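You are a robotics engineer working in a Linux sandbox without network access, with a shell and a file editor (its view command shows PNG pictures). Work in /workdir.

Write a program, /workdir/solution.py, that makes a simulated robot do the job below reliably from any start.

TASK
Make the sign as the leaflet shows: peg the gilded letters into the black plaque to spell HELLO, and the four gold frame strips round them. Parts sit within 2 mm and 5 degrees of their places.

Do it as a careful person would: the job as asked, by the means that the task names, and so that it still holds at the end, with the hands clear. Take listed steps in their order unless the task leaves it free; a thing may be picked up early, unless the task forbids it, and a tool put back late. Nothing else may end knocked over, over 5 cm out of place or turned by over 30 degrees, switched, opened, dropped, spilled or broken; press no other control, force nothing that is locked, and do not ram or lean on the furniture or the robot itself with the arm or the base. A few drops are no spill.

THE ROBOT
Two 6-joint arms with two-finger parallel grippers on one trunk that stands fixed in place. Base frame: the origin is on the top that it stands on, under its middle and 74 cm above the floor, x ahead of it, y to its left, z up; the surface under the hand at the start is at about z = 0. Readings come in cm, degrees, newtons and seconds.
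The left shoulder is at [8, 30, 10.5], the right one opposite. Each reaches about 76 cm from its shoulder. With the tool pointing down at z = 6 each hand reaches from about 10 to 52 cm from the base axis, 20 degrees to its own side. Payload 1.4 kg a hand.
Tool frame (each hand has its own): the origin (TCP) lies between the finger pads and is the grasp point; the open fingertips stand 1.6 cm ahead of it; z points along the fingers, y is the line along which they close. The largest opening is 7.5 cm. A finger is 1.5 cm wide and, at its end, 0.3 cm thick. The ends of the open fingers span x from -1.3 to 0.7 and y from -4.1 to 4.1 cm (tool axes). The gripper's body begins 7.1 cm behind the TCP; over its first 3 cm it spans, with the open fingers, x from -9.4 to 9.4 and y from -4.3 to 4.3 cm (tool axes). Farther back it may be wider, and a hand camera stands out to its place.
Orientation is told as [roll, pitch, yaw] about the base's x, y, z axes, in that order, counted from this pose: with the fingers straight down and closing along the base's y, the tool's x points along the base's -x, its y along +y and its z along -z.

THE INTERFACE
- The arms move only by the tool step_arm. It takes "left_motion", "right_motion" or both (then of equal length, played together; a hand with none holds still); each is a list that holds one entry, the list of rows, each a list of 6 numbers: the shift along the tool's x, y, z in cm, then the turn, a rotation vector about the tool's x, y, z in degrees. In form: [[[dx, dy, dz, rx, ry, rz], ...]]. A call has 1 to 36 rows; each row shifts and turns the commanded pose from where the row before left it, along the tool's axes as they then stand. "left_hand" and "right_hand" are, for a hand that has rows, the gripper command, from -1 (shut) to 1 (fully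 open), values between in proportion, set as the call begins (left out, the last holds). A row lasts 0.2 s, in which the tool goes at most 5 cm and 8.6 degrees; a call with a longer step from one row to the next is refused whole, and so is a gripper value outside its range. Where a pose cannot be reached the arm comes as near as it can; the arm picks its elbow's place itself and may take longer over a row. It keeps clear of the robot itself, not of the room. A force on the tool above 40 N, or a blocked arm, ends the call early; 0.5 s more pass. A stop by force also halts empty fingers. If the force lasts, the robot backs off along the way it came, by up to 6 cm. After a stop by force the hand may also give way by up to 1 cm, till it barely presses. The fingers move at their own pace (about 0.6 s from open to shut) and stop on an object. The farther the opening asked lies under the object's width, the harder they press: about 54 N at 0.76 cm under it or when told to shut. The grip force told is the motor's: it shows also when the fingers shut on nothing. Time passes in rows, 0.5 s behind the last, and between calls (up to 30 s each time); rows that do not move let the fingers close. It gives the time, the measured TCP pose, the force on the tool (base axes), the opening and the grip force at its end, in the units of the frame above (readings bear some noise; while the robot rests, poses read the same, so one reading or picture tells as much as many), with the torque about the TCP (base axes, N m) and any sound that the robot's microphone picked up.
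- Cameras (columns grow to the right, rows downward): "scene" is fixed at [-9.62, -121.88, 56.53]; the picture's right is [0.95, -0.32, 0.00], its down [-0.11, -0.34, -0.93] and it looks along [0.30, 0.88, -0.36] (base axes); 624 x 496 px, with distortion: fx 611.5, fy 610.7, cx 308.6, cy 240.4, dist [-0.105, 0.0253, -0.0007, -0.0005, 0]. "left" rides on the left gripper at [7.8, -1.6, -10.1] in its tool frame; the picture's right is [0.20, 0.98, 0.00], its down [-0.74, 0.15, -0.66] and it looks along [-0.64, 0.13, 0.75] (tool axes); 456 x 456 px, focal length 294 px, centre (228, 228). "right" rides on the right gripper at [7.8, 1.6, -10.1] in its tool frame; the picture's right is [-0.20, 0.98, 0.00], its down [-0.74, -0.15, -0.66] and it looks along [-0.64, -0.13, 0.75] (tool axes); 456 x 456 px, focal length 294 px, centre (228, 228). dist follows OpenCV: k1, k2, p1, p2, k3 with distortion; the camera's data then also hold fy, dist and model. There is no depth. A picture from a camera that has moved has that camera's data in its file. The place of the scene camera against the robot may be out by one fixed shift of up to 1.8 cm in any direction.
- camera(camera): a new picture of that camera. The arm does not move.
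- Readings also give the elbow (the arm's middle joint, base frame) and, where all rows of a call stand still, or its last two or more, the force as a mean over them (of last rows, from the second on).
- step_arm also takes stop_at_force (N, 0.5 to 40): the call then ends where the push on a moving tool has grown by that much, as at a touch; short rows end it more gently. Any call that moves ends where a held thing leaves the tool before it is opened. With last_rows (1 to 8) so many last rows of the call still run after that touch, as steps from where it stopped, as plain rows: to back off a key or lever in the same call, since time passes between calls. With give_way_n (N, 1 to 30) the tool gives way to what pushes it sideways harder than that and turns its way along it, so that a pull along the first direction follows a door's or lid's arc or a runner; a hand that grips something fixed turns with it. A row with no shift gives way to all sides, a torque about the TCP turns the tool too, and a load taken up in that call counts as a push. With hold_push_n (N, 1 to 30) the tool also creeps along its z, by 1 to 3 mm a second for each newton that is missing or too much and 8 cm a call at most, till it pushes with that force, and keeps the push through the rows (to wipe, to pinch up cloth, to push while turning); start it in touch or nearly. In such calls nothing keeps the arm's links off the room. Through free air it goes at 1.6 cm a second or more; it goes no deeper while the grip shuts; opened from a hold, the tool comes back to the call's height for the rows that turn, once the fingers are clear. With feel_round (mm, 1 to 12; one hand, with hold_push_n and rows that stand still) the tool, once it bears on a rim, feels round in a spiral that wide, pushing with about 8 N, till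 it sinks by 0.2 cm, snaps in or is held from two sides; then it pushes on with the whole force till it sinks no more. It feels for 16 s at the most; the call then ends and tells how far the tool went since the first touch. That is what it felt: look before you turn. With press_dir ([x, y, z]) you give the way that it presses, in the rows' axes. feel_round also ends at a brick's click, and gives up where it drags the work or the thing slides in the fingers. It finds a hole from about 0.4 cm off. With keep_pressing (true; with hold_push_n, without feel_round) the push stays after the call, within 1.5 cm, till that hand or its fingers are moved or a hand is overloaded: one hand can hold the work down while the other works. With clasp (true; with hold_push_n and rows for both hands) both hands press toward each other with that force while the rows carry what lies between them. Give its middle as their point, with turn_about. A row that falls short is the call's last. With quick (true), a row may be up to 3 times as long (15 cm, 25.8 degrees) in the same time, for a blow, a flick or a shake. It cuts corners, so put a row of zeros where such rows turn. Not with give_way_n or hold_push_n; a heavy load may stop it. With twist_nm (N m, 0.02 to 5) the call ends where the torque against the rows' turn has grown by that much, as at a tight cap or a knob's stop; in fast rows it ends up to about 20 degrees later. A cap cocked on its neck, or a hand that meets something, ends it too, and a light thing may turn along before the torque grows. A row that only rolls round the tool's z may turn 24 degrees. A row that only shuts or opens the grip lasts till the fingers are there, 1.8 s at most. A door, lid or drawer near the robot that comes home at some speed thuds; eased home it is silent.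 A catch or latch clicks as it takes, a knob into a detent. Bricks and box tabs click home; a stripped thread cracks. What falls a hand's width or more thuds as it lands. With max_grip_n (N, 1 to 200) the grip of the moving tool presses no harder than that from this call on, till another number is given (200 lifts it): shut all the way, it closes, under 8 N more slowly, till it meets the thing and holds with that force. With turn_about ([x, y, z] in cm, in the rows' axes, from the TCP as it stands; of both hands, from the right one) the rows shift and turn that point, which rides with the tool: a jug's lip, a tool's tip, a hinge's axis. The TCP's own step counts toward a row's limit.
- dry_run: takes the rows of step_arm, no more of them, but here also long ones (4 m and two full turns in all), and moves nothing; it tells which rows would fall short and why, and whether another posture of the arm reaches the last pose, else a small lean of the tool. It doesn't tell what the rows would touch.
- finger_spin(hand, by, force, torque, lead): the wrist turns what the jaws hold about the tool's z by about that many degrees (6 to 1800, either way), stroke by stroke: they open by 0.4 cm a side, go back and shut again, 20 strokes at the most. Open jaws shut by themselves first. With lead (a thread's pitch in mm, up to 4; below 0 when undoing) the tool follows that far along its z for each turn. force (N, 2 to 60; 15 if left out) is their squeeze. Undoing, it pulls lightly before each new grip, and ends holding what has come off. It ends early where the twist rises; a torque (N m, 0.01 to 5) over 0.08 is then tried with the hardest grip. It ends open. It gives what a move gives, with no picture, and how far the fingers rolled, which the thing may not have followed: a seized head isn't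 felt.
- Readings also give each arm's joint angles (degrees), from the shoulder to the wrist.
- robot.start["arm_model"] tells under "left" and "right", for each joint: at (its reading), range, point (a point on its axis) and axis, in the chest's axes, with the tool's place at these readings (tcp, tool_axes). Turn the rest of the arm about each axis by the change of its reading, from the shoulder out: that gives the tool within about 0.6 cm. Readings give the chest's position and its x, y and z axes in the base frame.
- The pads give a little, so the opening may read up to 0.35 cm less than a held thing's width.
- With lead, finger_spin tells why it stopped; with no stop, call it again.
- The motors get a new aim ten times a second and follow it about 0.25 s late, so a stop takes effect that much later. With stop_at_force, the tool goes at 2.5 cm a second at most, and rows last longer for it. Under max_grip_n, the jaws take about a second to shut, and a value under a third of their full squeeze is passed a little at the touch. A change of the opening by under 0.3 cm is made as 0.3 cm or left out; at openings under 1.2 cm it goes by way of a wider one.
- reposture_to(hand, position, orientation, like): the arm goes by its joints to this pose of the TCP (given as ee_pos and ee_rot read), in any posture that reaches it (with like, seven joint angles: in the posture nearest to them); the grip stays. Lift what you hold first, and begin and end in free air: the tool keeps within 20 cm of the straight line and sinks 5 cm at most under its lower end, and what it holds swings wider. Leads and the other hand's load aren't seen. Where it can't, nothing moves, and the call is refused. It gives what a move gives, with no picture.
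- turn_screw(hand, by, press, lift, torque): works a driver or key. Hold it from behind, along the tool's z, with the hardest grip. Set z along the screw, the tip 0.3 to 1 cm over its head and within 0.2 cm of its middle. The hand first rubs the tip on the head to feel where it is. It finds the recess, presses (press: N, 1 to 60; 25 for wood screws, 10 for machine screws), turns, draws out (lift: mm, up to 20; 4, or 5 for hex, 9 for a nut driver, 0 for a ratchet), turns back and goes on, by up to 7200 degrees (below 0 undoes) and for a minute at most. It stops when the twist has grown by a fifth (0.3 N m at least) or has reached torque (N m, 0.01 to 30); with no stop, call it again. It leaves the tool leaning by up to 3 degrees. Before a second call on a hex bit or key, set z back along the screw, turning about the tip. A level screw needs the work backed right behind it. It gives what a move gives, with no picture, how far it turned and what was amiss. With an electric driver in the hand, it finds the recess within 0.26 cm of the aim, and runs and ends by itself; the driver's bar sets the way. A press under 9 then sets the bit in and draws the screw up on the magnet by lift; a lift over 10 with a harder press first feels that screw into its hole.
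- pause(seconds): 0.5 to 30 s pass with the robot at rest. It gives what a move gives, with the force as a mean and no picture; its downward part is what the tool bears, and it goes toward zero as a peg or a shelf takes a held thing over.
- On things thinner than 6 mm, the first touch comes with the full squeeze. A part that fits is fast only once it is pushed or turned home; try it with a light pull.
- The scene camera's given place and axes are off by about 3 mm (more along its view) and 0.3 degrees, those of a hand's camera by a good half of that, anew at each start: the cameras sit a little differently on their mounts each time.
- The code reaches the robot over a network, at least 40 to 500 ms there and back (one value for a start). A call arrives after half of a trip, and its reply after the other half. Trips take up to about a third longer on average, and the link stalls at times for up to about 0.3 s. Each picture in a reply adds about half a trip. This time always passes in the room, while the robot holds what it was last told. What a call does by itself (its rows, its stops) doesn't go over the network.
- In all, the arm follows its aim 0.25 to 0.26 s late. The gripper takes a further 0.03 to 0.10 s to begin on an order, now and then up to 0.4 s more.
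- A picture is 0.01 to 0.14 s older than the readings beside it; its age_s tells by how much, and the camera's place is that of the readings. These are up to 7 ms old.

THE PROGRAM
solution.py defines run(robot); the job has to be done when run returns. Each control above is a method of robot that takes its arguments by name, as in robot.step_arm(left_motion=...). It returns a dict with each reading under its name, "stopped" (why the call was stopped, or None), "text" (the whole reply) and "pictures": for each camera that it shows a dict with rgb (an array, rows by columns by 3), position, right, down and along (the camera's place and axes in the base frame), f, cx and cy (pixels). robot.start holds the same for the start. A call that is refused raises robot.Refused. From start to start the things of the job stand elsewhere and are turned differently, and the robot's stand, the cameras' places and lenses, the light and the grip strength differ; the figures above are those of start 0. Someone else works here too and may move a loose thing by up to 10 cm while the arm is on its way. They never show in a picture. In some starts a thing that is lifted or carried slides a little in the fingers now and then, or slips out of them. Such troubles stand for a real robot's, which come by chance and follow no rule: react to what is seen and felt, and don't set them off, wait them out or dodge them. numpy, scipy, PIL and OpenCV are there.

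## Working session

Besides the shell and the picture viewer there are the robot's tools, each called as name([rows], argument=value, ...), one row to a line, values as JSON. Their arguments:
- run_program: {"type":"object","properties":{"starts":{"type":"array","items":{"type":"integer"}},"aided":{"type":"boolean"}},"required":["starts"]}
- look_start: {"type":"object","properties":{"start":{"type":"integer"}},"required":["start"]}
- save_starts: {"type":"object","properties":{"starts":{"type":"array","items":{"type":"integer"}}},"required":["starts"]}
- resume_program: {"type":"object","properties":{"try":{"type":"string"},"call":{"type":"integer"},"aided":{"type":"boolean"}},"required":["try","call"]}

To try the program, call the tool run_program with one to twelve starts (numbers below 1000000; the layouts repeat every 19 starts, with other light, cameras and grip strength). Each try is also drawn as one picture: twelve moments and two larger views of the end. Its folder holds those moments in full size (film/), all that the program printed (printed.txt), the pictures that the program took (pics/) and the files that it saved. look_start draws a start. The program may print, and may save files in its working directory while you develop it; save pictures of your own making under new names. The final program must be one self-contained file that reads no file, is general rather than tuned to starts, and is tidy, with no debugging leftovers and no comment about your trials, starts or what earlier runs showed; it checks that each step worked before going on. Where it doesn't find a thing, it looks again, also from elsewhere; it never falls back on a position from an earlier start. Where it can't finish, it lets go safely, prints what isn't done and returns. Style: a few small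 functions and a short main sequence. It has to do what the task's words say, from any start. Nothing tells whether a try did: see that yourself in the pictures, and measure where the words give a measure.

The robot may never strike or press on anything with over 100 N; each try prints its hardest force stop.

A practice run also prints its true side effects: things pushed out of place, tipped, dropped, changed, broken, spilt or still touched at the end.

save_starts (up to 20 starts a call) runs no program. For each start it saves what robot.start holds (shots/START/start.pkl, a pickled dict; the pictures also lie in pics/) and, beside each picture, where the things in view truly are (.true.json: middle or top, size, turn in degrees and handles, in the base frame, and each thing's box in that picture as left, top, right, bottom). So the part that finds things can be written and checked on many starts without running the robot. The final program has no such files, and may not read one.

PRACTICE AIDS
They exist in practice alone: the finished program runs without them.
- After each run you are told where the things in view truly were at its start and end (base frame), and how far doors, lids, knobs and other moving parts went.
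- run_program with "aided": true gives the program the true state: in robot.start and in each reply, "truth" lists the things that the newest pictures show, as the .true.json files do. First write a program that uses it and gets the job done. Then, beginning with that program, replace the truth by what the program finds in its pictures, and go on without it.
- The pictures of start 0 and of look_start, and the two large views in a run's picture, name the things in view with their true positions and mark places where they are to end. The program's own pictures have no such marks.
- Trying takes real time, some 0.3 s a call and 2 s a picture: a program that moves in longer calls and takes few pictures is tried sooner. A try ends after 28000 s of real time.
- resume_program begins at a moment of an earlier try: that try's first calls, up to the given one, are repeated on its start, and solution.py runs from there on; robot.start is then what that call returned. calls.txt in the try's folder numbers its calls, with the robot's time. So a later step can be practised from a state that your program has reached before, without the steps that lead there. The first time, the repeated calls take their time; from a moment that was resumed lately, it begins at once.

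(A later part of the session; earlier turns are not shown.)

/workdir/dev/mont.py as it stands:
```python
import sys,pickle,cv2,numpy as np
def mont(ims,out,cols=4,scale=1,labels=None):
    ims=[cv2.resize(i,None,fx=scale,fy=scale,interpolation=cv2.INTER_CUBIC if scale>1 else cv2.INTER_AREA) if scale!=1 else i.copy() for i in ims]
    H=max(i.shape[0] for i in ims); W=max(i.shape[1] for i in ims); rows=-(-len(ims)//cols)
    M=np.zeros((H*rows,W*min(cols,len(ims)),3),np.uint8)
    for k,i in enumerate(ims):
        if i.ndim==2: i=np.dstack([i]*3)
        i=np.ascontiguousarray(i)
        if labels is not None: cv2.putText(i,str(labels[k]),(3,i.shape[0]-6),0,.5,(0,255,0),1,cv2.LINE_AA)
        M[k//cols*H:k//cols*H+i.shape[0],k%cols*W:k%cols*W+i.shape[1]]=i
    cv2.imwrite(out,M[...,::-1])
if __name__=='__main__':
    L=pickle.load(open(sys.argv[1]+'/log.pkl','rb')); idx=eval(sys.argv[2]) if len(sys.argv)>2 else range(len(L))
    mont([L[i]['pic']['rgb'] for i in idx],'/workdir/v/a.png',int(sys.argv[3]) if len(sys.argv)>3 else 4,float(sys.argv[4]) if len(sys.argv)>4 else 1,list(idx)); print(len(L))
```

run_program(starts=[8,10,11,14,17,32,37,25,26,20,31,35])

```text
start 8: the program ran to its end; ended at 1064 s after 598 calls; force stops 0; side effects: none; picture: runs/021_start8/film.png
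truly, at the start (base frame, cm): gilded letter middle [25.9, -33.7, 2.2], turned -165.0 degrees; gilded letter middle [38.1, 33.5, 1.1], turned -74.0 degrees; gilded letter middle [29.6, 34.9, 1.1], turned 94.0 degrees; gilded letter middle [46.8, 21.5, 2.2], turned -34.0 degrees; gilded letter middle [22.7, 17.5, 1.7], turned -108.0 degrees; long frame strip middle [40.7, -5.0, 2.4], turned -90.0 degrees; long frame strip middle [45.5, -5.0, 2.4], turned 90.0 degrees; short frame strip middle [36.8, -48.0, 0.6], turned 165.0 degrees; short frame strip middle [43.3, -23.4, 2.2], turned 178.0 degrees; black sign plaque middle [30.1, -5.0, 1.8], turned -90.0 degrees; sign project board middle [35.7, -5.0, 1.1], turned -90.0 degrees; sign leaflet middle [62.0, -3.0, 13.3], turned -92.0 degrees
truly, at the end (base frame, cm): gilded letter middle [30.1, 4.6, 2.7], turned 90.0 degrees; gilded letter middle [30.1, -0.2, 2.7], turned -90.0 degrees; gilded letter middle [30.1, -9.8, 2.7], turned -89.0 degrees; gilded letter middle [30.1, -5.1, 2.7], turned -90.0 degrees; gilded letter middle [30.1, -14.7, 2.7], turned 90.0 degrees; long frame strip middle [25.1, -5.1, 2.7], turned -90.0 degrees; long frame strip middle [35.1, -5.0, 2.7], turned 90.0 degrees; short frame strip middle [30.1, -19.5, 2.7], turned 0.0 degrees; short frame strip middle [30.1, 9.4, 2.7], turned -180.0 degrees
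175 Setback: the H slipped out of the fingers
336 Setback: the O is not where it was
The sign is made.

start 10: the program ran to its end; ended at 1148 s after 643 calls; force stops 0; side effects: none; picture: runs/021_start10/film.png
truly, at the start (base frame, cm): gilded letter middle [21.9, -15.9, 1.7], turned -132.0 degrees; gilded letter middle [34.0, 44.2, 1.1], turned 34.0 degrees; gilded letter middle [52.2, 35.1, 1.1], turned 13.0 degrees; gilded letter middle [37.1, 24.9, 2.2], turned 45.0 degrees; gilded letter middle [21.8, 28.4, 1.6], turned -76.0 degrees; long frame strip middle [40.7, 5.0, 2.4], turned -90.0 degrees; long frame strip middle [45.5, 5.0, 2.4], turned 90.0 degrees; short frame strip middle [32.3, -26.4, 1.7], turned -160.0 degrees; short frame strip middle [45.5, -30.5, 1.7], turned -91.0 degrees; sign project board middle [35.7, 5.0, 1.1], turned -90.0 degrees; black sign plaque middle [30.1, 5.0, 1.8], turned -90.0 degrees; sign leaflet middle [62.7, 4.3, 13.3], turned -89.0 degrees; masking tape middle [64.7, -62.0, 1.3], turned 110.0 degrees
truly, at the end (base frame, cm): gilded letter middle [29.9, 14.7, 2.7], turned -91.0 degrees; gilded letter middle [29.8, 9.9, 2.7], turned -91.0 degrees; gilded letter middle [29.7, 5.1, 2.7], turned -91.0 degrees; gilded letter middle [29.7, 0.3, 2.7], turned -91.0 degrees; gilded letter middle [29.6, -4.5, 2.7], turned 89.0 degrees; long frame strip middle [24.8, 5.2, 2.7], turned -91.0 degrees; long frame strip middle [34.8, 5.1, 2.7], turned 89.0 degrees; short frame strip middle [29.9, 19.5, 2.7], turned 179.0 degrees; short frame strip middle [29.5, -9.3, 2.7], turned -1.0 degrees
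231 Setback: it is not clear how the E sits in the fingers
323 Setback: it is not clear how the L sits in the fingers
The sign is made.

start 11: the program ran to its end; ended at 1163 s after 469 calls; force stops 0; side effects: none; picture: runs/021_start11/film.png
truly, at the start (base frame, cm): gilded letter middle [40.6, -33.8, 2.2], turned 164.0 degrees; gilded letter middle [44.2, 25.8, 1.7], turned -88.0 degrees; gilded letter middle [44.8, 34.7, 1.8], turned -175.0 degrees; gilded letter middle [32.2, 38.5, 1.6], turned -11.0 degrees; long frame strip middle [35.7, 0.0, 2.4], turned -90.0 degrees; long frame strip middle [44.1, -4.2, 1.7], turned 87.0 degrees; short frame strip middle [18.9, -23.1, 1.7], turned 120.0 degrees; short frame strip middle [28.8, -32.0, 1.7], turned 3.0 degrees; sign project board middle [30.7, 0.0, 1.1], turned -90.0 degrees; sign leaflet middle [56.7, -2.5, 13.3], turned -90.0 degrees; black sign plaque middle [25.1, 0.0, 1.8], turned -90.0 degrees; masking tape middle [59.7, -67.0, 1.3], turned 110.0 degrees; thread spool middle [60.7, 67.0, 2.2], turned 90.0 degrees
truly, at the end (base frame, cm): gilded letter middle [25.1, 9.6, 2.7], turned 90.0 degrees; gilded letter middle [12.9, 20.6, 1.1], turned -169.0 degrees; gilded letter middle [44.2, 25.8, 1.7], turned -88.0 degrees; gilded letter middle [44.8, 34.7, 1.8], turned -175.0 degrees; gilded letter middle [32.2, 38.5, 1.6], turned -11.0 degrees; long frame strip middle [35.7, 0.0, 2.4], turned -90.0 degrees; long frame strip middle [44.1, -4.2, 1.7], turned 87.0 degrees; short frame strip middle [18.9, -23.1, 1.7], turned 120.0 degrees; short frame strip middle [28.8, -32.0, 1.7], turned 3.0 degrees
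185 Setback: no E is in sight and in reach
282 Setback: no E is in sight and in reach
371 Setback: no E is in sight and in reach
468 Setback: no E is in sight and in reach
Not pegged in: E, L, L, O, long strip, long strip, short strip, short strip

start 14: the program ran to its end; ended at 982 s after 535 calls; force stops 0; side effects: none; picture: runs/021_start14/film.png
truly, at the start (base frame, cm): gilded letter middle [20.5, -17.6, 1.1], turned 3.0 degrees; gilded letter middle [27.3, 42.8, 1.6], turned 162.0 degrees; gilded letter middle [40.2, 45.2, 1.1], turned 98.0 degrees; gilded letter middle [45.9, 28.3, 2.3], turned -81.0 degrees; gilded letter middle [20.3, 2.2, 1.1], turned 165.0 degrees; long frame strip middle [40.7, 5.0, 2.4], turned -90.0 degrees; long frame strip middle [46.9, 2.0, 2.1], turned 79.0 degrees; short frame strip middle [48.4, -25.1, 1.6], turned -56.0 degrees; short frame strip middle [36.7, -26.0, 2.2], turned -95.0 degrees; sign project board middle [35.7, 5.0, 1.1], turned -90.0 degrees; black sign plaque middle [30.1, 5.0, 1.8], turned -90.0 degrees; sign leaflet middle [62.6, 6.9, 13.3], turned -89.0 degrees; masking tape middle [64.7, -62.0, 1.3], turned 110.0 degrees
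truly, at the end (base frame, cm): gilded letter middle [30.2, 14.6, 2.7], turned 90.0 degrees; gilded letter middle [30.1, 9.8, 2.7], turned -91.0 degrees; gilded letter middle [30.1, 5.0, 2.7], turned -90.0 degrees; gilded letter middle [30.1, 0.2, 2.7], turned -90.0 degrees; gilded letter middle [30.1, -4.6, 2.7], turned 90.0 degrees; long frame strip middle [25.1, 5.0, 2.7], turned -90.0 degrees; long frame strip middle [35.1, 5.0, 2.7], turned 90.0 degrees; short frame strip middle [30.1, -9.4, 2.7], turned 0.0 degrees; short frame strip middle [30.1, 19.4, 2.7], turned -180.0 degrees
The sign is made.

start 17: the program ran to its end; ended at 934 s after 554 calls; force stops 0; side effects: none; picture: runs/021_start17/film.png
truly, at the start (base frame, cm): gilded letter middle [40.6, -33.1, 1.1], turned -132.0 degrees; gilded letter middle [46.3, 31.7, 2.3], turned 73.0 degrees; gilded letter middle [32.6, 24.5, 2.2], turned -118.0 degrees; gilded letter middle [19.5, 16.4, 1.1], turned 50.0 degrees; gilded letter middle [25.3, 43.4, 1.1], turned -103.0 degrees; long frame strip middle [40.7, 5.0, 2.4], turned -90.0 degrees; long frame strip middle [45.5, 5.0, 2.4], turned 90.0 degrees; short frame strip middle [30.7, -26.0, 2.2], turned -76.0 degrees; short frame strip middle [39.5, -19.2, 2.4], turned 19.0 degrees; sign project board middle [35.7, 5.0, 1.1], turned -90.0 degrees; black sign plaque middle [30.1, 5.0, 1.8], turned -90.0 degrees; sign leaflet middle [62.7, 3.1, 13.3], turned -91.0 degrees; masking tape middle [64.7, -62.0, 1.3], turned 110.0 degrees
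truly, at the end (base frame, cm): gilded letter middle [30.1, 14.6, 2.7], turned -90.0 degrees; gilded letter middle [30.1, 9.8, 2.7], turned -90.0 degrees; gilded letter middle [30.1, 5.0, 2.7], turned -90.0 degrees; gilded letter middle [30.1, 0.2, 2.7], turned -90.0 degrees; gilded letter middle [30.1, -4.6, 2.7], turned 91.0 degrees; long frame strip middle [25.1, 5.0, 2.7], turned -90.0 degrees; long frame strip middle [35.1, 5.0, 2.7], turned 90.0 degrees; short frame strip middle [30.1, 19.4, 2.7], turned 180.0 degrees; short frame strip middle [30.1, -9.4, 2.7], turned 0.0 degrees
The sign is made.

start 32: the program ran to its end; ended at 1083 s after 562 calls; force stops 0; side effects: none; picture: runs/021_start32/film.png
truly, at the start (base frame, cm): gilded letter middle [38.4, -23.8, 2.2], turned -170.0 degrees; gilded letter middle [27.7, 48.1, 1.5], turned -44.0 degrees; gilded letter middle [51.8, 40.3, 1.1], turned 9.0 degrees; gilded letter middle [40.1, 52.5, 1.8], turned -58.0 degrees; gilded letter middle [20.3, 42.1, 1.1], turned -164.0 degrees; long frame strip middle [40.7, 10.0, 2.4], turned -90.0 degrees; long frame strip middle [51.0, 9.1, 1.1], turned 87.0 degrees; short frame strip middle [45.3, -17.4, 2.4], turned 119.0 degrees; short frame strip middle [28.4, -23.3, 2.2], turned -51.0 degrees; masking tape middle [64.7, -57.0, 1.3], turned 110.0 degrees; sign project board middle [35.7, 10.0, 1.1], turned -90.0 degrees; black sign plaque middle [30.1, 10.0, 1.8], turned -90.0 degrees; sign leaflet middle [62.6, 8.8, 13.3], turned -88.0 degrees
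truly, at the end (base frame, cm): gilded letter middle [30.2, 19.6, 2.7], turned -89.0 degrees; gilded letter middle [30.2, 14.8, 2.7], turned -90.0 degrees; gilded letter middle [30.1, 10.1, 2.7], turned -90.0 degrees; gilded letter middle [30.2, 5.3, 2.7], turned -90.0 degrees; gilded letter middle [30.2, 0.5, 2.7], turned 90.0 degrees; long frame strip middle [25.1, 10.0, 2.7], turned -90.0 degrees; long frame strip middle [35.2, 10.1, 2.7], turned 90.0 degrees; short frame strip middle [30.2, 24.4, 2.7], turned 179.0 degrees; short frame strip middle [30.1, -4.3, 2.7], turned 0.0 degrees
The sign is made.

start 37: the program ran to its end; ended at 1362 s after 691 calls; force stops 0; side effects: none; picture: runs/021_start37/film.png
truly, at the start (base frame, cm): gilded letter middle [37.7, -46.3, 1.7], turned 154.0 degrees; gilded letter middle [45.5, 15.7, 1.6], turned 33.0 degrees; gilded letter middle [13.0, 25.5, 1.1], turned -178.0 degrees; gilded letter middle [13.6, 14.8, 1.1], turned 110.0 degrees; gilded letter middle [39.6, 25.3, 1.9], turned -24.0 degrees; long frame strip middle [36.9, -10.0, 2.4], turned -94.0 degrees; long frame strip middle [40.5, -10.0, 2.4], turned 90.0 degrees; short frame strip middle [43.6, -34.3, 1.7], turned 9.0 degrees; short frame strip middle [27.5, -44.5, 2.2], turned 169.0 degrees; sign leaflet middle [57.1, -9.7, 13.3], turned -89.0 degrees; sign project board middle [30.7, -10.0, 1.1], turned -90.0 degrees; black sign plaque middle [25.1, -10.0, 1.8], turned -90.0 degrees; thread spool middle [60.7, 57.0, 2.2], turned 90.0 degrees
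truly, at the end (base frame, cm): gilded letter middle [25.0, -0.5, 2.7], turned -90.0 degrees; gilded letter middle [25.1, -5.3, 2.7], turned -90.0 degrees; gilded letter middle [25.0, -10.0, 2.7], turned -90.0 degrees; gilded letter middle [25.1, -19.7, 2.7], turned -90.0 degrees; long frame strip middle [20.0, -10.1, 2.7], turned -90.0 degrees; long frame strip middle [30.1, -10.1, 2.7], turned 90.0 degrees; short frame strip middle [25.0, -24.5, 2.7], turned 0.0 degrees; short frame strip middle [25.1, 4.4, 2.7], turned -179.0 degrees; black sign plaque middle [25.1, -10.1, 1.8], turned -90.0 degrees
303 Setback: the fingers met something
329 Setback: the fingers met something
435 Setback: the fingers met something
The sign is made.

start 25: the program ran to its end; ended at 1364 s after 654 calls; force stops 0; side effects: none; picture: runs/021_start25/film.png
truly, at the start (base frame, cm): gilded letter middle [35.4, -43.8, 2.2], turned 17.0 degrees; gilded letter middle [48.4, 10.4, 1.7], turned 49.0 degrees; gilded letter middle [28.1, 24.1, 1.8], turned 17.0 degrees; gilded letter middle [43.8, 23.2, 1.8], turned 85.0 degrees; gilded letter middle [19.4, 8.7, 1.1], turned -55.0 degrees; long frame strip middle [39.8, -16.6, 2.4], turned 95.0 degrees; long frame strip middle [45.5, -15.0, 2.4], turned 90.0 degrees; short frame strip middle [48.6, -39.7, 1.7], turned 11.0 degrees; short frame strip middle [17.5, -38.1, 1.1], turned -130.0 degrees; black sign plaque middle [30.1, -15.0, 1.8], turned -90.0 degrees; sign project board middle [35.7, -15.0, 1.1], turned -90.0 degrees
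truly, at the end (base frame, cm): gilded letter middle [30.1, -5.5, 2.7], turned 90.0 degrees; gilded letter middle [30.1, -10.2, 2.7], turned -90.0 degrees; gilded letter middle [30.1, -19.9, 2.7], turned -90.0 degrees; gilded letter middle [30.2, -15.1, 2.7], turned -90.0 degrees; gilded letter middle [30.1, -24.7, 2.7], turned -90.0 degrees; long frame strip middle [25.1, -15.0, 2.7], turned -90.0 degrees; long frame strip middle [35.2, -15.0, 2.7], turned 90.0 degrees; short frame strip middle [30.2, -29.4, 2.7], turned 0.0 degrees; short frame strip middle [30.0, -0.7, 3.5], turned 0.0 degrees; black sign plaque middle [30.1, -15.0, 1.8], turned -90.0 degrees
The sign is made.

start 26: the program ran to its end; ended at 1062 s after 597 calls; force stops 0; side effects: none; picture: runs/021_start26/film.png
truly, at the start (base frame, cm): gilded letter middle [41.8, -38.3, 2.2], turned 94.0 degrees; gilded letter middle [51.3, 30.3, 1.8], turned 16.0 degrees; gilded letter middle [19.1, 9.3, 1.1], turned -156.0 degrees; gilded letter middle [36.8, 33.9, 1.1], turned 72.0 degrees; gilded letter middle [26.2, 35.4, 1.1], turned 19.0 degrees; long frame strip middle [40.7, -5.0, 2.4], turned -90.0 degrees; long frame strip middle [45.5, -5.0, 2.4], turned 90.0 degrees; short frame strip middle [46.5, -28.3, 2.3], turned -177.0 degrees; short frame strip middle [24.0, -36.0, 1.7], turned 156.0 degrees; black sign plaque middle [30.1, -5.0, 1.8], turned -90.0 degrees; sign project board middle [35.7, -5.0, 1.1], turned -90.0 degrees; sign leaflet middle [62.4, -4.6, 13.3], turned -89.0 degrees; thread spool middle [65.7, 62.0, 2.2], turned 90.0 degrees
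truly, at the end (base frame, cm): gilded letter middle [30.2, 4.5, 2.7], turned 90.0 degrees; gilded letter middle [30.2, -0.2, 2.7], turned -90.0 degrees; gilded letter middle [30.2, -9.9, 2.7], turned -90.0 degrees; gilded letter middle [30.1, -5.0, 2.7], turned -90.0 degrees; gilded letter middle [30.2, -14.7, 2.7], turned 90.0 degrees; long frame strip middle [25.1, -5.0, 2.7], turned -90.0 degrees; long frame strip middle [35.2, -5.0, 2.7], turned 90.0 degrees; short frame strip middle [30.2, 9.4, 2.7], turned -180.0 degrees; short frame strip middle [30.2, -19.4, 2.7], turned 0.0 degrees
212 Setback: the E is not where it was
The sign is made.

start 20: the program ran to its end; ended at 1053 s after 564 calls; force stops 0; side effects: none; picture: runs/021_start20/film.png
truly, at the start (base frame, cm): gilded letter middle [42.2, -31.3, 1.6], turned 20.0 degrees; gilded letter middle [45.2, 43.7, 1.1], turned -1.0 degrees; gilded letter middle [24.8, 40.4, 1.7], turned 169.0 degrees; gilded letter middle [35.4, 43.6, 1.8], turned 68.0 degrees; gilded letter middle [25.1, 28.0, 2.2], turned -175.0 degrees; long frame strip middle [40.7, 5.0, 2.4], turned -90.0 degrees; long frame strip middle [45.5, 5.0, 2.4], turned 90.0 degrees; short frame strip middle [34.8, -21.1, 2.3], turned 4.0 degrees; short frame strip middle [36.3, -14.2, 2.3], turned -174.0 degrees; sign project board middle [35.7, 5.0, 1.1], turned -90.0 degrees; black sign plaque middle [30.1, 5.0, 1.8], turned -90.0 degrees; sign leaflet middle [61.3, 1.4, 13.3], turned -87.0 degrees; masking tape middle [64.7, -62.0, 1.3], turned 110.0 degrees
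truly, at the end (base frame, cm): gilded letter middle [30.2, 14.6, 2.7], turned 90.0 degrees; gilded letter middle [30.1, 9.8, 2.7], turned -90.0 degrees; gilded letter middle [30.2, 5.0, 2.7], turned -90.0 degrees; gilded letter middle [30.1, 0.2, 2.7], turned -90.0 degrees; gilded letter middle [30.1, -4.6, 2.7], turned 90.0 degrees; long frame strip middle [25.1, 5.0, 2.7], turned -90.0 degrees; long frame strip middle [35.2, 5.0, 2.7], turned 90.0 degrees; short frame strip middle [30.1, -9.4, 2.7], turned 0.0 degrees; short frame strip middle [30.2, 19.4, 2.7], turned 180.0 degrees
406 Setback: the long strip slipped out of the fingers
The sign is made.

start 31: the program ran to its end; ended at 1168 s after 632 calls; force stops 0; side effects: none; picture: runs/021_start31/film.png
truly, at the start (base frame, cm): gilded letter middle [32.0, -31.5, 2.2], turned -158.0 degrees; gilded letter middle [22.7, 25.2, 1.7], turned -120.0 degrees; gilded letter middle [25.8, 42.8, 1.8], turned -51.0 degrees; gilded letter middle [17.5, 12.9, 1.8], turned -13.0 degrees; gilded letter middle [30.7, 24.0, 2.4], turned -90.0 degrees; long frame strip middle [40.7, 0.0, 2.4], turned -90.0 degrees; long frame strip middle [45.5, 0.0, 2.4], turned 90.0 degrees; short frame strip middle [47.9, -35.6, 1.7], turned -109.0 degrees; short frame strip middle [40.5, -30.4, 1.7], turned 101.0 degrees; sign project board middle [35.7, 0.0, 1.1], turned -90.0 degrees; black sign plaque middle [30.1, 0.0, 1.8], turned -90.0 degrees; sign leaflet middle [62.7, -4.3, 13.3], turned -92.0 degrees
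truly, at the end (base frame, cm): gilded letter middle [30.1, 9.7, 2.7], turned -90.0 degrees; gilded letter middle [30.1, 4.8, 2.7], turned -90.0 degrees; gilded letter middle [30.1, 0.1, 2.7], turned -90.0 degrees; gilded letter middle [30.1, -4.8, 2.7], turned -90.0 degrees; gilded letter middle [30.1, -9.5, 2.7], turned -89.0 degrees; long frame strip middle [25.1, 0.1, 2.7], turned -90.0 degrees; long frame strip middle [35.1, 0.1, 2.7], turned 90.0 degrees; short frame strip middle [30.2, -14.4, 2.7], turned 0.0 degrees; short frame strip middle [30.0, 14.5, 2.7], turned 180.0 degrees
250 Setback: the L is not where it was
The sign is made.

start 35: the program ran to its end; ended at 1226 s after 675 calls; force stops 0; side effects: none; picture: runs/021_start35/film.png
truly, at the start (base frame, cm): gilded letter middle [45.3, -27.3, 1.5], turned -173.0 degrees; gilded letter middle [39.4, 32.9, 2.3], turned -171.0 degrees; gilded letter middle [26.3, 39.9, 1.1], turned 14.0 degrees; gilded letter middle [14.6, 17.7, 1.1], turned 68.0 degrees; gilded letter middle [14.6, 2.0, 1.1], turned 40.0 degrees; long frame strip middle [37.3, -2.7, 2.4], turned 92.0 degrees; long frame strip middle [40.5, 0.0, 2.4], turned 90.0 degrees; short frame strip middle [29.3, -18.2, 2.2], turned 0.0 degrees; short frame strip middle [25.6, -32.6, 2.2], turned 13.0 degrees; sign project board middle [30.7, 0.0, 1.1], turned -90.0 degrees; sign leaflet middle [55.5, 2.1, 13.3], turned -91.0 degrees; black sign plaque middle [25.1, 0.0, 1.8], turned -90.0 degrees; masking tape middle [59.7, -67.0, 1.3], turned 110.0 degrees; thread spool middle [60.7, 67.0, 2.2], turned 90.0 degrees
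truly, at the end (base frame, cm): gilded letter middle [25.0, 9.5, 2.7], turned -90.0 degrees; gilded letter middle [25.0, 4.7, 2.7], turned -90.0 degrees; gilded letter middle [25.0, 0.0, 2.7], turned -90.0 degrees; gilded letter middle [25.0, -4.9, 2.7], turned -90.0 degrees; gilded letter middle [25.0, -9.6, 2.7], turned 90.0 degrees; long frame strip middle [30.0, 0.0, 2.7], turned 90.0 degrees; long frame strip middle [20.0, 0.0, 2.7], turned -90.0 degrees; short frame strip middle [25.0, 14.3, 2.7], turned -180.0 degrees; short frame strip middle [25.0, -14.4, 2.7], turned 0.0 degrees
417 Setback: it is not clear how the long strip sits in the fingers
526 Setback: no short strip is in sight and in reach
615 Setback: the O is not home
The sign is made.
```

```bash
cd /workdir; grep -n "checkpoint" runs/021_start25/log.txt | tail -12; awk '/checkpoint short strip/{c++} c>=1' runs/021_start25/log.txt | grep -v "sign \[\|in hand" | cut -c1-190 | head -90
```

```text
143:[438 1010] == checkpoint peg
162:[456 1042] == checkpoint O
168:[469 1066] == checkpoint peg
186:[484 1094] == checkpoint long strip
192:[496 1113] == checkpoint peg
217:[529 1162] == checkpoint long strip
223:[543 1182] == checkpoint peg
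244:[569 1225] == checkpoint short strip
250:[581 1246] == checkpoint peg
272:[608 1287] == checkpoint short strip
278:[620 1304] == checkpoint peg
301:[647 1347] == checkpoint done
[569 1225] == checkpoint short strip
[569 1225] chosen short strip right 12.4 [  0.     0.     2.05   0.   180.     0.  ] 1.2 part [  16.78  -37.85    0.      0.42    0.33 -130.44]
[574 1237] sight [ 0.   -0.06 -0.   -0.05 -0.05  0.05] 0.78 0.69
[576 1240] sight [-0.01 -0.09  0.   -0.04 -0.01 -0.12] 0.78 0.69
[578 1243] gripped 1.2 1.08 53.6 [-0.03 -0.09  0.01  0.19  0.02  0.04] [-1.   1.7 -0.2]
[581 1246] == checkpoint peg
[590 1262] line up [ 0.17  0.05 -0.05  0.17  0.1   0.02] [0.7 1.5 0.8]
[593 1265] line up [-0.2   0.04  0.26 -0.2   0.01  0.18] [3.4 4.1 5.6]
[596 1268] line up [ 0.03  0.02 -0.33  0.03  0.04 -0.26] [3.5 5.1 0.4]
[599 1271]   at [-0.09 -0.02 -0.   -0.09 -0.01  0.  ] [0.9 3.1 5.2]
[601 1278]   pushed [-0.21  0.1  -0.23 -0.21  0.12 -0.23] [ 2.3  1.7 19.1]
[608 1287] seated short strip [-0.01 -0.   -0.   -0.01 -0.    0.  ] 0.58 0.81
[608 1287] seated short strip [-0.01 -0.01  0.01 -0.01 -0.    0.02] 0.58 0.81
[608 1287] seated short strip [-0.   -0.05  0.8  -0.   -0.02  0.91] 0.35 0.6
[608 1287] == checkpoint short strip
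[608 1287] chosen short strip right 7.8 [  2.35   0.     2.   178.46   0.   -23.49] 1.2 part [  47.83  -39.74    1.47  -20.6     3.21 -168.13]
[613 1296] sight [-0.26 -0.02 -0.01 -0.21  0.02 -0.21] 0.67 0.77
[615 1298] sight [ 0.14  0.   -0.01 -0.21  0.04  0.25] 0.68 0.76
[617 1301] gripped 1.2 1.08 53.8 [-0.06 -0.02 -0.04  0.66 -0.04  0.16] [-3.3  1.  -0.8]
[620 1304] == checkpoint peg
[629 1320] line up [-0.15 -0.05 -0.3  -0.15 -0.09 -0.28] [-0.8 -1.1  2.3]
[632 1323] line up [0.16 0.1  0.06 0.16 0.1  0.09] [-0.8 -0.6  1.3]
[635 1326] line up [-0.03  0.03 -0.17 -0.03  0.01 -0.1 ] [-0.9 -2.   1.7]
[638 1329]   at [-0.09  0.02 -0.11 -0.09  0.   -0.06] [ 1.5 -0.9  2.1]
[640 1338]   stopped: stopped in row 4 (right hand): the force on the tool changed by as much as was asked; the commanded pose now lies on the row's line, as far along as the tool got
[640 1338]   pushed [-0.14 -0.03 -0.24 -0.14 -0.04 -0.18] [-4.9 -1.8  3.4]
[647 1347] seated short strip [-0.   -0.01  0.11 -0.   -0.01  0.1 ] 0.72 0.86
[647 1347] seated short strip [ 0.   -0.01  0.12  0.   -0.    0.11] 0.71 0.86
[647 1347] seated short strip [-0.08  0.1   0.58 -0.08  0.15  0.58] 0.32 0.79
[647 1347] == checkpoint done
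[653 1358] seated H [ 0.   -0.   -0.04  0.01 -0.   -0.02] 0.72 1.0
[653 1358] seated H [ 0.   -0.   -0.04  0.   -0.   -0.02] 0.72 1.0
[653 1358] seated H [-0.03 -0.12 -0.04  0.03 -0.08  0.07] 0.71 1.0
[653 1358] seated E [ 0.   -0.01 -0.06 -0.   -0.01 -0.02] 0.71 1.0
[653 1358] seated E [-0.   -0.01 -0.05 -0.   -0.01 -0.01] 0.71 1.0
[653 1358] seated E [ 0.03 -0.13 -0.02  0.01 -0.14  0.12] 0.66 1.0
[653 1358] seated O [-0.   -0.   -0.01 -0.   -0.   -0.02] 0.71 1.0
[653 1358] seated O [-0.   -0.    0.   -0.   -0.   -0.01] 0.71 1.0
[653 1358] seated O [-0.03 -0.1   0.04 -0.02 -0.09  0.07] 0.7 1.0
[653 1358] seated L [ 0.01 -0.   -0.01  0.01 -0.   -0.01] 0.72 1.0
[653 1358] seated L [ 0.01 -0.01 -0.    0.01 -0.01 -0.  ] 0.72 1.0
[653 1358] seated L [ 0.03 -0.09 -0.02  0.01 -0.1   0.07] 0.7 1.0
[653 1358] seated L [0.01 0.   0.01 0.01 0.   0.01] 0.71 1.0
[653 1358] seated L [ 0.01 -0.    0.02  0.01  0.    0.02] 0.71 1.0
[653 1358] seated L [ 0.01 -0.07 -0.01  0.02 -0.07  0.07] 0.7 1.0
[653 1358] seated long strip [ 0.   -0.02 -0.07  0.   -0.02 -0.06] 0.89 0.88
[653 1358] seated long strip [ 0.   -0.02 -0.06  0.   -0.02 -0.05] 0.89 0.88
[653 1358] seated long strip [ 0.09 -0.12 -0.12  0.09 -0.08 -0.06] 0.9 0.89
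[653 1358] seated long strip [0.   0.   0.03 0.   0.   0.03] 0.61 0.88
[653 1358] seated long strip [ 0.    0.    0.04  0.   -0.    0.04] 0.61 0.88
[653 1358] seated long strip [-0.02 -0.22  0.24 -0.02 -0.2   0.2 ] 0.58 0.88
[653 1358] seated short strip [ 0.    0.   -0.03  0.    0.   -0.01] 0.65 0.78
[653 1358] seated short strip [-0.   -0.    0.04 -0.   -0.    0.02] 0.63 0.77
[653 1358] seated short strip [0.47 0.09 1.3  0.47 0.11 1.22] 0.41 0.6
[653 1358] seated short strip [ 0.   -0.    0.04  0.   -0.    0.02] 0.68 0.73
[653 1358] seated short strip [ 0.   -0.01  0.06  0.   -0.01  0.05] 0.66 0.73
[653 1358] seated short strip [-0.06 -0.11  0.44 -0.07 -0.06  0.28] 0.48 0.69
[654 1364] cpu 84
```

```bash
cd /workdir && grep -n "inspect" runs/021_start25/log.txt | cut -c1-200; ls runs/021_start25/snap | grep inspect | tr '\n' ' '; cat dev/sn.py; cat src/d_vision.py
```

```text
2:[99 232] inspect E [47.74 10.5   1.4   9.37 11.12 47.72] 59 [('E', 46), ('H', 45)] 0.61 0.98
3:[105 245] inspect O [ 18.72   9.12   0.92   2.1  -18.65 -53.7 ] 57 [('E', 41), ('L', 31)] 0.6 0.96
4:[112 267] inspect H [  34.62  -43.56    1.97   19.59   15.94 -160.54] 63 [('H', 51), ('E', 44)] 0.72 0.94
5:[119 284] inspect L [ 43.17  23.52   1.89  88.79 -54.33  88.76] 35 [('O', 13), ('L', 13)] 0.5 0.94
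6:[125 298] inspect L [ 27.78  24.48   1.82  27.18 -87.29  27.18] 38 [('O', 12), ('L', 9)] 0.55 0.96
7:[134 326] inspect long strip [ 39.19 -16.4    2.06   0.31  -0.29 -85.6 ] 119 [('lo', 114)] 0.78 0.84
8:[142 350] inspect long strip [ 44.92 -14.73   2.09   0.27  -0.23 -90.37] 111 [('lo', 106)] 0.71 0.85
9:[148 364] inspect short strip [  47.86  -39.73    1.48  -20.41    2.79 -168.42] 46 [('sh', 36)] 0.69 0.79
10:[154 377] inspect short strip [  16.62  -38.      1.46 -163.83  -74.44    1.36] 37 [('sh', 30)] 0.62 0.68
52:[224 520] inspect O [ 18.68   9.13   0.94   2.06 -18.58 -53.64] 56 [('O', 44), ('E', 40)] 0.6 0.96
53:[231 539] inspect O [ 17.38  -2.22   1.06 -46.96  -2.57 146.79] 34 [('H', 32), ('L', 29)] 0.37 0.87
54:[233 545] inspect L [  17.01   -2.24    2.27 -168.77   39.48  -23.84] 37 [('O', 27), ('H', 26)] 0.48 0.92
55:[279 654] inspect E [ 17.35  -2.16   0.9    6.11 -15.81 -26.22] 66 [('E', 53), ('O', 46)] 0.72 0.93
56:[286 672] inspect O [ 18.72   9.09   0.91   1.92 -18.58 -53.75] 60 [('O', 47), ('E', 44)] 0.62 0.96
57:[292 686] inspect L [ 27.76  24.57   1.87  27.16 -86.87  27.09] 38 [('H', 24), ('L', 16)] 0.58 0.96
58:[298 698] inspect L [ 43.17  23.67   1.86  89.16 -54.23  88.42] 39 [('L', 17), ('O', 10)] 0.57 0.99
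59:[307 723] inspect long strip [ 39.23 -16.38   2.09  -0.09   0.08 -85.6 ] 113 [('lo', 106)] 0.78 0.86
60:[315 744] inspect long strip [ 44.86 -14.92   2.09   0.35  -0.02 -90.4 ] 116 [('lo', 110)] 0.72 0.87
61:[321 757] inspect short strip [  47.83  -39.74    1.47  -20.6     3.21 -168.13] 42 [('sh', 33)] 0.66 0.78
62:[327 774] inspect short strip [  16.78  -37.85    0.      0.42    0.33 -130.44] 24 [('sh', 17)] 0.64 0.57
0099_inspect0.jpg 0099_inspect1.jpg 0099_inspect2.jpg 0105_inspect0.jpg 0105_inspect1.jpg 0105_inspect2.jpg 0112_inspect0.jpg 0112_inspect1.jpg 0112_inspect2.jpg 0119_inspect0.jpg 0119_inspect1.jpg 0119_inspect2.jpg 0125_inspect0.jpg 0125_inspect1.jpg 0125_inspect2.jpg 0134_inspect0.jpg 0134_inspect1.jpg 0134_inspect2.jpg 0134_inspect3.jpg 0142_inspect0.jpg 0142_inspect1.jpg 0142_inspect2.jpg 0142_inspect3.jpg 0148_inspect0.jpg 0148_inspect1.jpg 0148_inspect2.jpg 0154_inspect0.jpg 0154_inspect1.jpg 0154_inspect2.jpg 0224_inspect0.jpg 0224_inspect1.jpg 0224_inspect2.jpg 0233_inspect0.jpg 0233_inspect1.jpg 0233_inspect2.jpg 0233_inspect3.jpg 0279_inspect0.jpg 0279_inspect1.jpg 0279_inspect2.jpg 0286_inspect0.jpg 0286_inspect1.jpg 0286_inspect2.jpg 0292_inspect0.jpg 0292_inspect1.jpg 0292_inspect2.jpg 0298_inspect0.jpg 0298_inspect1.jpg 0298_inspect2.jpg 0307_inspect0.jpg 0307_inspect1.jpg 0307_inspect2.jpg 0307_inspect3.jpg 0315_inspect0.jpg 0315_inspect1.jpg 0315_inspect2.jpg 0315_inspect3.jpg 0321_inspect0.jpg 0321_inspect1.jpg 0321_inspect2.jpg 0327_inspect0.jpg 0327_inspect1.jpg 0327_inspect2.jpg import sys,glob,cv2
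sys.path.insert(0,'/workdir/dev')
from mont import mont
d=glob.glob(f'/workdir/runs/{sys.argv[1]}*')[0] if '_' not in sys.argv[1] else glob.glob(f"/workdir/runs/{sys.argv[1].replace('_','_start')}")[0]
fs=[f for a in sys.argv[2:] for f in sorted(glob.glob(f"{d}/snap/{int(a.rstrip('abcdefghijklmnopqrstuvwxyz')):04d}_{a.lstrip('0123456789')}*"))]
mont([cv2.imread(f)[...,::-1] for f in fs],'/workdir/v/a.png',4 if len(fs)>6 else 3 if len(fs)!=4 else 2)
# ------------------------------------------------------------------------------------------ vision


def ramp(value, low, high):
    return np.clip((value - low) / (high - low), 0, 1).astype(np.float32)


def colour_ratios(rgb):
    """log(red / green) and log(green / blue) of each pixel."""
    return -np.diff(np.log(cv2.GaussianBlur(rgb.astype(np.float32), (0, 0), 0.8) + 8), axis=2)


def white_point(rgb):
    """The colour ratios of the grey table and walls."""
    ratios = colour_ratios(rgb)
    grey = (np.abs(ratios) < (0.17, 0.27)).all(2) & (rgb[..., 1] > 70) & (rgb.max(2) < 250)
    return np.median(ratios[grey], 0)


def lookup(image, pixels):
    """The image's values at an array of pixel positions."""
    where = pixels.reshape(-1, pixels.shape[-2], 2).astype(np.float32)
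    values = cv2.remap(image, where, None, cv2.INTER_LINEAR, borderMode=cv2.BORDER_REPLICATE)
    return values.reshape(pixels.shape[:-1] + image.shape[2:])


class View:
    """A hand-camera picture, with where its camera stood and what each pixel looks like."""

    def __init__(self, picture, camera, tool, width, white):
        self.rgb, self.camera, self.tool = picture["rgb"], camera, tool
        self.focal, self.centre = picture["f"], np.array([picture["cx"], picture["cy"]]) - 0.5
        self.image = self.rgb.astype(np.float32)
        red, yellow = np.moveaxis(colour_ratios(self.rgb) - white, 2, 0)
        gilt = yellow - 1.5 * red
        self.maps = {"magenta": ramp(red - yellow, 0.25, 0.75) * ramp(red, 0.1, 0.2),
                     "gold": ramp(gilt, 0.12, 0.3) * ramp(yellow, 0.25, 0.4),
                     "peg": ramp(red, 0.1, 0.2) * ramp(-gilt, -0.04, 0.04) * ramp(yellow - red, -0.45, -0.2),
                     "black": ramp(-red, -0.12, -0.04) * ramp(-self.image[..., 1], -115, -85)}
        self.glare = ramp(self.image.min(2), 215, 235) * ramp(self.image.max(2), 245, 252)
        self.free = np.zeros(self.rgb.shape[:2], np.float32)
        self.free[3:335, 3:-3] = 1
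        self.paint(self.free, apply(tool, finger_hulls(width)), 0, 3)

    def votes(self, colour):
        """What each pixel says for or against a part of that colour; glare says little."""
        return (np.maximum(self.maps[colour], 0.3 * self.glare) - 0.4) * self.free

    def project(self, points):
        local = (np.asarray(points, float) - self.camera[:3, 3]) @ self.camera[:3, :3]
        return local[..., :2] / np.maximum(local[..., 2:], 0.5) * self.focal + self.centre

    def rays(self, pixels):
        flat = (np.asarray(pixels, float) - self.centre) / self.focal
        return unit(np.concatenate([flat, np.ones_like(flat[..., :1])], -1)) @ self.camera[:3, :3].T

    def on_level(self, pixels, height):
        """Where the pixels' rays meet a level plane."""
        rays = self.rays(pixels)
        return self.camera[:3, 3] + rays * (height - self.camera[2, 3]) / np.minimum(rays[..., 2:], -0.05)

    def paint(self, image, hulls, value, margin=0):
        """Fills the outline of each convex set of points."""
        for hull in hulls:
            if (hull - self.camera[:3, 3]).dot(self.camera[:3, 2]).min() > 0.5:
                outline = cv2.convexHull(np.round(self.project(hull) * 16).astype(np.int32))
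                cv2.fillConvexPoly(image, outline, value, cv2.LINE_8, 4)
                if margin:
                    cv2.polylines(image, [outline], True, value, 2 * margin, cv2.LINE_8, 4)
        return image

    def without(self, hulls, margin=3):
        """The same view with these convex things masked out."""
        view = copy.copy(self)
        view.free = self.paint(self.free.copy(), hulls, 0, margin)
        return view


def visible_edges(shape, T, view):
    """Edge samples in sight: place, pixel, pixel normal, and the step in the part's colour across them."""
    point, tangent, left, right = np.moveaxis(shape.edges, 1, 0)
    eye = at(inv(T), view.camera[:3, 3])
    sight = unit(eye - point)
    facing = np.stack([(left * sight).sum(1), (right * sight).sum(1)], 1)
    creased = (left * right).sum(1) < 0.8
    keep = (facing.max(1) > 0) & (creased | (facing.min(1) < 0)) & (np.abs((tangent * sight).sum(1)) < 0.97)
    for prism in shape.body + shape.dowels:
        keep &= ~prism.hides(point, eye)
    place = apply(T, point)
    pixel = view.project(place)
    keep &= lookup(view.free, pixel) > 0.99
    along = unit(view.project(apply(T, point + 0.01 * tangent)) - pixel)
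    step = np.diff(ramp(facing, 0.05, 0.3), axis=1)[:, 0] * (point[:, 2] > -1e-6)
    return place[keep], pixel[keep], (along[:, ::-1] * (-1, 1))[keep], step[keep]


def edge_offsets(view, colour, pixel, normal, step, spread):
    """How far off along its normal each edge shows, how clearly, and how the brightness steps across it.

    A wide spread searches the part's colour map, a narrow one the picture itself.
    """
    offsets = np.arange(-np.ceil(2.5 * spread) - 1.5, np.ceil(2.5 * spread) + 2, 1.0 if spread > 2 else 0.5)
    line = pixel[:, None] + offsets[:, None] * normal[:, None]
    beside = (normal[:, ::-1] * (-1, 1))[:, None]
    if spread > 2:
        strength = np.maximum(np.gradient(lookup(view.maps[colour], line), axis=1) * step[:, None], 0) * 3
        contrast = 0 * strength
    else:
        profile = np.mean([lookup(view.image, line + k * beside) for k in (-1.5, 0, 1.5)], 0)
        change, both = profile[:, 3:] - profile[:, :-3], profile[:, 3:] + profile[:, :-3]
        strength = np.maximum(norm(change, axis=2) - 3, 0) / (25 + 0.25 * profile.mean((1, 2))[:, None])
        contrast = (change ** 3 / (both + 10)).sum(2) / ((change ** 2).sum(2) + 1)
        offsets, line = offsets[1:-2] + 0.25, line[:, 1:-2]
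    strength = strength * lookup(view.free, line)
    padded = np.pad(strength, ((0, 0), (1, 1)), constant_values=np.inf)
    peaks = (strength > padded[:, :-2]) & (strength >= padded[:, 2:])
    merit = np.where(peaks, np.tanh(strength), 0) * np.exp(-0.5 * (offsets / spread) ** 2)
    rows, best = np.arange(len(pixel)), np.clip(merit.argmax(1), 1, len(offsets) - 2)
    before, top, after = (strength[rows, best + k] for k in (-1, 0, 1))
    fraction = np.clip(0.5 * (after - before) / np.maximum(2 * top - before - after, 1e-6), -0.5, 0.5)
    return offsets[best] + fraction * (offsets[1] - offsets[0]), merit.max(1), contrast[rows, best]


SWELL = 1.2  # Blur makes the bright side of an edge swell by this many pixels times the contrast.
FINE, WIDE = (2, 2, 1.5, 1.2, 1, 1), (6, 4, 3, 2, 1.5, 1.2, 1, 1)
Fit = collections.namedtuple("Fit", "pose clarity evidence showing")


def fit_pose(shape, T, views, spreads=WIDE, frame=None, slack=(3, 3, 3, 40, 40, 40), drift=1):
    """Moves a model onto its edges in the views, each of which may be off by `drift` pixels against the others.

    `slack` is how far the pose may be expected to be off, along and about the axes of `frame`.
    """
    frame = shift(at(T, shape.middle)) if frame is None else frame
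    start, views, total = T, [copy.copy(view) for view in views], np.zeros(6 + 2 * len(views))
    prior = np.diag(np.r_[slack, [drift if len(views) > 1 else 1e-3] * 2 * len(views)] ** -2.0)
    for spread in spreads:
        matrix, vector, merits = prior.copy(), -prior @ total, [np.zeros(1)]
        for k, view in enumerate(views):
            place, pixel, normal, step = visible_edges(shape, T, view)
            if len(place) < 6:
                continue
            offset, merit, contrast = edge_offsets(view, shape.colour, pixel, normal, step, spread)
            offset = offset + SWELL * contrast
            moved = apply(frame @ twist(np.eye(6) * 1e-3) @ inv(frame), place)
            slope = np.zeros((len(total), len(place)))
            slope[:6], slope[6 + 2 * k:8 + 2 * k] = ((view.project(moved) - pixel) * normal).sum(2) * 1e3, normal.T
            weighted = slope * merit / spread ** 2
            matrix, vector = matrix + weighted @ slope.T, vector + weighted @ offset
            merits.append(merit)
        change = np.linalg.solve(matrix, vector)
        total = np.r_[untwist(twist(change[:6]) @ twist(total[:6])), total[6:] + change[6:]]
        T = frame @ twist(total[:6]) @ inv(frame) @ start
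        for view, pixels in zip(views, change[6:].reshape(-1, 2)):
            view.centre = view.centre + pixels
    merits, (agreement, showing) = np.concatenate(merits), colour_match(shape, T, views)
    return Fit(T, merits.mean(), np.array([(merits - 0.25).sum(), agreement]), showing)


def best_shift(shape, T, view, shifts):
    """The pose, shifted so that the model's edges lie on the strongest edges of the picture."""
    place, _, normal, _ = visible_edges(shape, T, view)
    if len(place) == 0:
        return T
    pixels = view.project(place + shifts[:, None])
    steps = norm(lookup(view.image, pixels + normal) - lookup(view.image, pixels - normal), axis=2)
    return shift(shifts[np.tanh(steps / 30).sum(1).argmax()]) @ T


def sure(fit, margin=0):
    """Whether a fit is to be trusted. Gilding mirrors other colours, so clear edges can make up for the colour."""
    return fit.clarity > 0.3 + margin and 2 * fit.clarity + fit.showing > 1.15 + 3 * margin


def colour_match(shape, T, views):
    """How far the colours bear a pose out, in square cm, and the share of the body that shows its colour."""
    score = seen = expected = 0.0
    for view in views:
        body, pegs = ([apply(T, prism.corners) for prism in prisms] for prisms in (shape.body, shape.dowels))
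        eye = at(inv(T), view.camera[:3, 3])
        labels = np.zeros(view.free.shape, np.uint8)
        for hulls, label in [(pegs, 2), (body, 1)][::1 if eye[2] > 0 else -1]:
            view.paint(labels, hulls, label)
        labels[view.free < 1] = 0
        own = view.votes(shape.colour)[labels == 1]
        wood = np.minimum(view.maps["peg"][labels == 2], 1 - view.maps[shape.colour][labels == 2])
        score += (own.sum() + 2 * (wood - 0.5).sum()) * (norm(eye) / view.focal) ** 2
        seen, expected = seen + (own + 0.4).sum(), expected + (1 - 0.5 * view.glare[labels == 1]).sum()
    return score, seen / max(expected, 150)


def rough_scores(shape, poses, views, maps):
    """For many poses at once, the votes of the pixels that the part would cover."""
    total = 0
    for view, votes in zip(views, maps):
        local = (inv(view.camera) @ poses).astype(np.float32)
        x, y, z = np.moveaxis(local[:, :3, :3] @ shape.patches.T + local[:, :3, 3:], 1, 0)
        facing = np.maximum(unit(inv(local)[:, :3, 3]).astype(np.float32) @ shape.areas.T, 0)
        pixels = np.stack([x, y], -1) * (view.focal / z[..., None]) + view.centre.astype(np.float32)
        total = total + (lookup(votes, pixels) * facing).sum(1)
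    return total


def search(shape, poses, views, keep, axes):
    """The best few unlike poses that trial and error makes of these, turning them about the given axes."""
    maps = [cv2.GaussianBlur(view.votes(shape.colour), (0, 0), 2) for view in views]
    spread = np.r_[0.3, 0.3, 0.3, np.multiply(axes, 45 / shape.length)]
    for count, step in ((12, 1), (6, 0.7), (3, 0.5), (2, 0.35), (2, 0.25), (1, 0)):
        poses = poses[np.argsort(-rough_scores(shape, poses, views, maps))[:60 * keep]]
        poses = poses[unlike(shape, poses, count * keep)]
        moves = RANDOM.normal(0, step, (len(poses), 24, 6)) * spread
        moves[:, 0] = 0
        if step:
            poses = (poses[:, None] @ twist(moves)).reshape(-1, 4, 4)
    return poses


def unlike(shape, poses, count):
    """The places in the list of the first poses that are not turned much like an earlier one."""
    chosen, fresh = [], np.ones(len(poses), bool)
    while fresh.any() and len(chosen) < count:
        chosen.append(fresh.argmax())
        for twin in shape.twins:
            fresh &= (poses[:, :3, :3] * (poses[chosen[-1]] @ twin)[:3, :3]).sum((1, 2)) < 2.75
    return chosen
```

```bash
cd /workdir && python dev/sn.py 021_25 154 327 && sed -n 11,56p runs/021_start25/log.txt | grep -v "  sign " | cut -c1-170
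```

```text
[154 377] == checkpoint H
[154 377] chosen H right 4.3 [   0.      0.      1.78  127.28 -127.28    0.  ] 3.6 part [  34.62  -43.56    1.97   19.59   15.94 -160.54]
[159 387] sight [ 0.05 -0.09 -0.   -1.15  0.1  -0.17] 0.74 0.95
[161 389] sight [ 0.06  0.04 -0.02 -0.13  0.05  0.25] 0.7 0.94
[163 392] gripped 3.6 3.5 54.2 [-0.01  0.01 -0.07 -0.05 -0.02  0.35] [-3.2  1.8  2.3]
[166 395]   in hand [ 0.   -0.03  0.09 -0.11  0.47 -0.06] 0.75 0.92
[166 395] == checkpoint peg
[169 402]   in hand [-0.01 -0.    0.02 -0.01  0.05 -0.02] 0.49 0.97
[171 404]   in hand [-0.02 -0.01  0.03  0.12  0.08 -0.04] 0.55 0.98
[171 404] line up [ 0.1   0.23 -0.    0.09  0.22 -0.01] [-2.  -2.3 -0.3]
[173 407]   in hand [-0.   -0.    0.01  0.1  -0.05 -0.  ] 0.53 0.99
[173 407] line up [-0.05  0.3   0.   -0.07  0.29  0.  ] [ 0.2 -1.3  1.7]
[175 410]   in hand [-0.   -0.    0.    0.07  0.1   0.04] 0.49 0.98
[175 410] line up [ 0.12 -0.05  0.08  0.11 -0.06  0.09] [0. 1. 2.]
[177 412]   in hand [ 0.   -0.    0.    0.06 -0.04  0.  ] 0.52 0.98
[177 412] line up [ 0.08 -0.03  0.07  0.08 -0.03  0.07] [-0.2 -0.3  0.7]
[178 414]   stopped: stopped in row 5 (right hand): the force on the tool changed by as much as was asked; the commanded pose now lies on the row's line, as far along as 
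[178 414]   at [0.05 0.12 0.65 0.03 0.12 0.65] [-3.4 -3.  -1.5]
[179 432]   felt: ['the right tool went since the first touch: [0.01, -0.06, 0.03]']
[179 432]   at [ 0.02 -0.04 -0.01  0.05 -0.02 -0.16] [-1.  -0.5  8.3]
[180 434]   stopped: stopped in row 5 (right hand): the force on the tool changed by as much as was asked; the commanded pose now lies on the row's line, as far along as 
[180 434]   pushed [-0.03  0.04  0.03 -0.01  0.06 -0.2 ] [0.1 0.9 6.5]
[187 444] seated H [ 0.03 -0.01 -0.03  0.03 -0.01 -0.02] 0.68 1.0
[187 444] seated H [ 0.03 -0.01 -0.02  0.03 -0.01 -0.02] 0.68 1.0
[187 444] seated H [ 0.1  -0.02  0.54  0.11 -0.01  0.63] 0.34 0.91
[187 444] == checkpoint E
[187 444] chosen E left 25.4 [  0.     2.49   1.64 110.4  110.4  -29.58] 3.6 part [47.74 10.5   1.4   9.37 11.12 47.72]
[193 459] sight [-0.1  -0.11 -0.01 -0.34 -0.07 -0.26] 0.74 0.97
[195 460] sight [-0.03 -0.05 -0.02 -0.2   0.08  0.1 ] 0.74 0.97
[199 467] gripped 3.6 3.5 53.9 [-0.09 -0.07 -0.15  0.09  0.11  0.09] [ 0.  -1.1  0.1]
[202 470]   in hand [-0.04  0.04 -0.   -0.04 -0.37 -0.25] 0.72 0.99
[202 470] == checkpoint relay
[205 479]   stopped: stopped in row 7 (left hand): the force on the tool changed by as much as was asked; the commanded pose now lies on the row's line, as far along as t
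[205 479]   laid [ 17.51  -2.14   0.76   5.85 -16.1  -25.79] [-0.3  0.2  1.9]
[224 520] inspect O [ 18.68   9.13   0.94   2.06 -18.58 -53.64] 56 [('O', 44), ('E', 40)] 0.6 0.96
[231 539] inspect O [ 17.38  -2.22   1.06 -46.96  -2.57 146.79] 34 [('H', 32), ('L', 29)] 0.37 0.87
[233 545] inspect L [  17.01   -2.24    2.27 -168.77   39.48  -23.84] 37 [('O', 27), ('H', 26)] 0.48 0.92
[279 654] inspect E [ 17.35  -2.16   0.9    6.11 -15.81 -26.22] 66 [('E', 53), ('O', 46)] 0.72 0.93
[286 672] inspect O [ 18.72   9.09   0.91   1.92 -18.58 -53.75] 60 [('O', 47), ('E', 44)] 0.62 0.96
```

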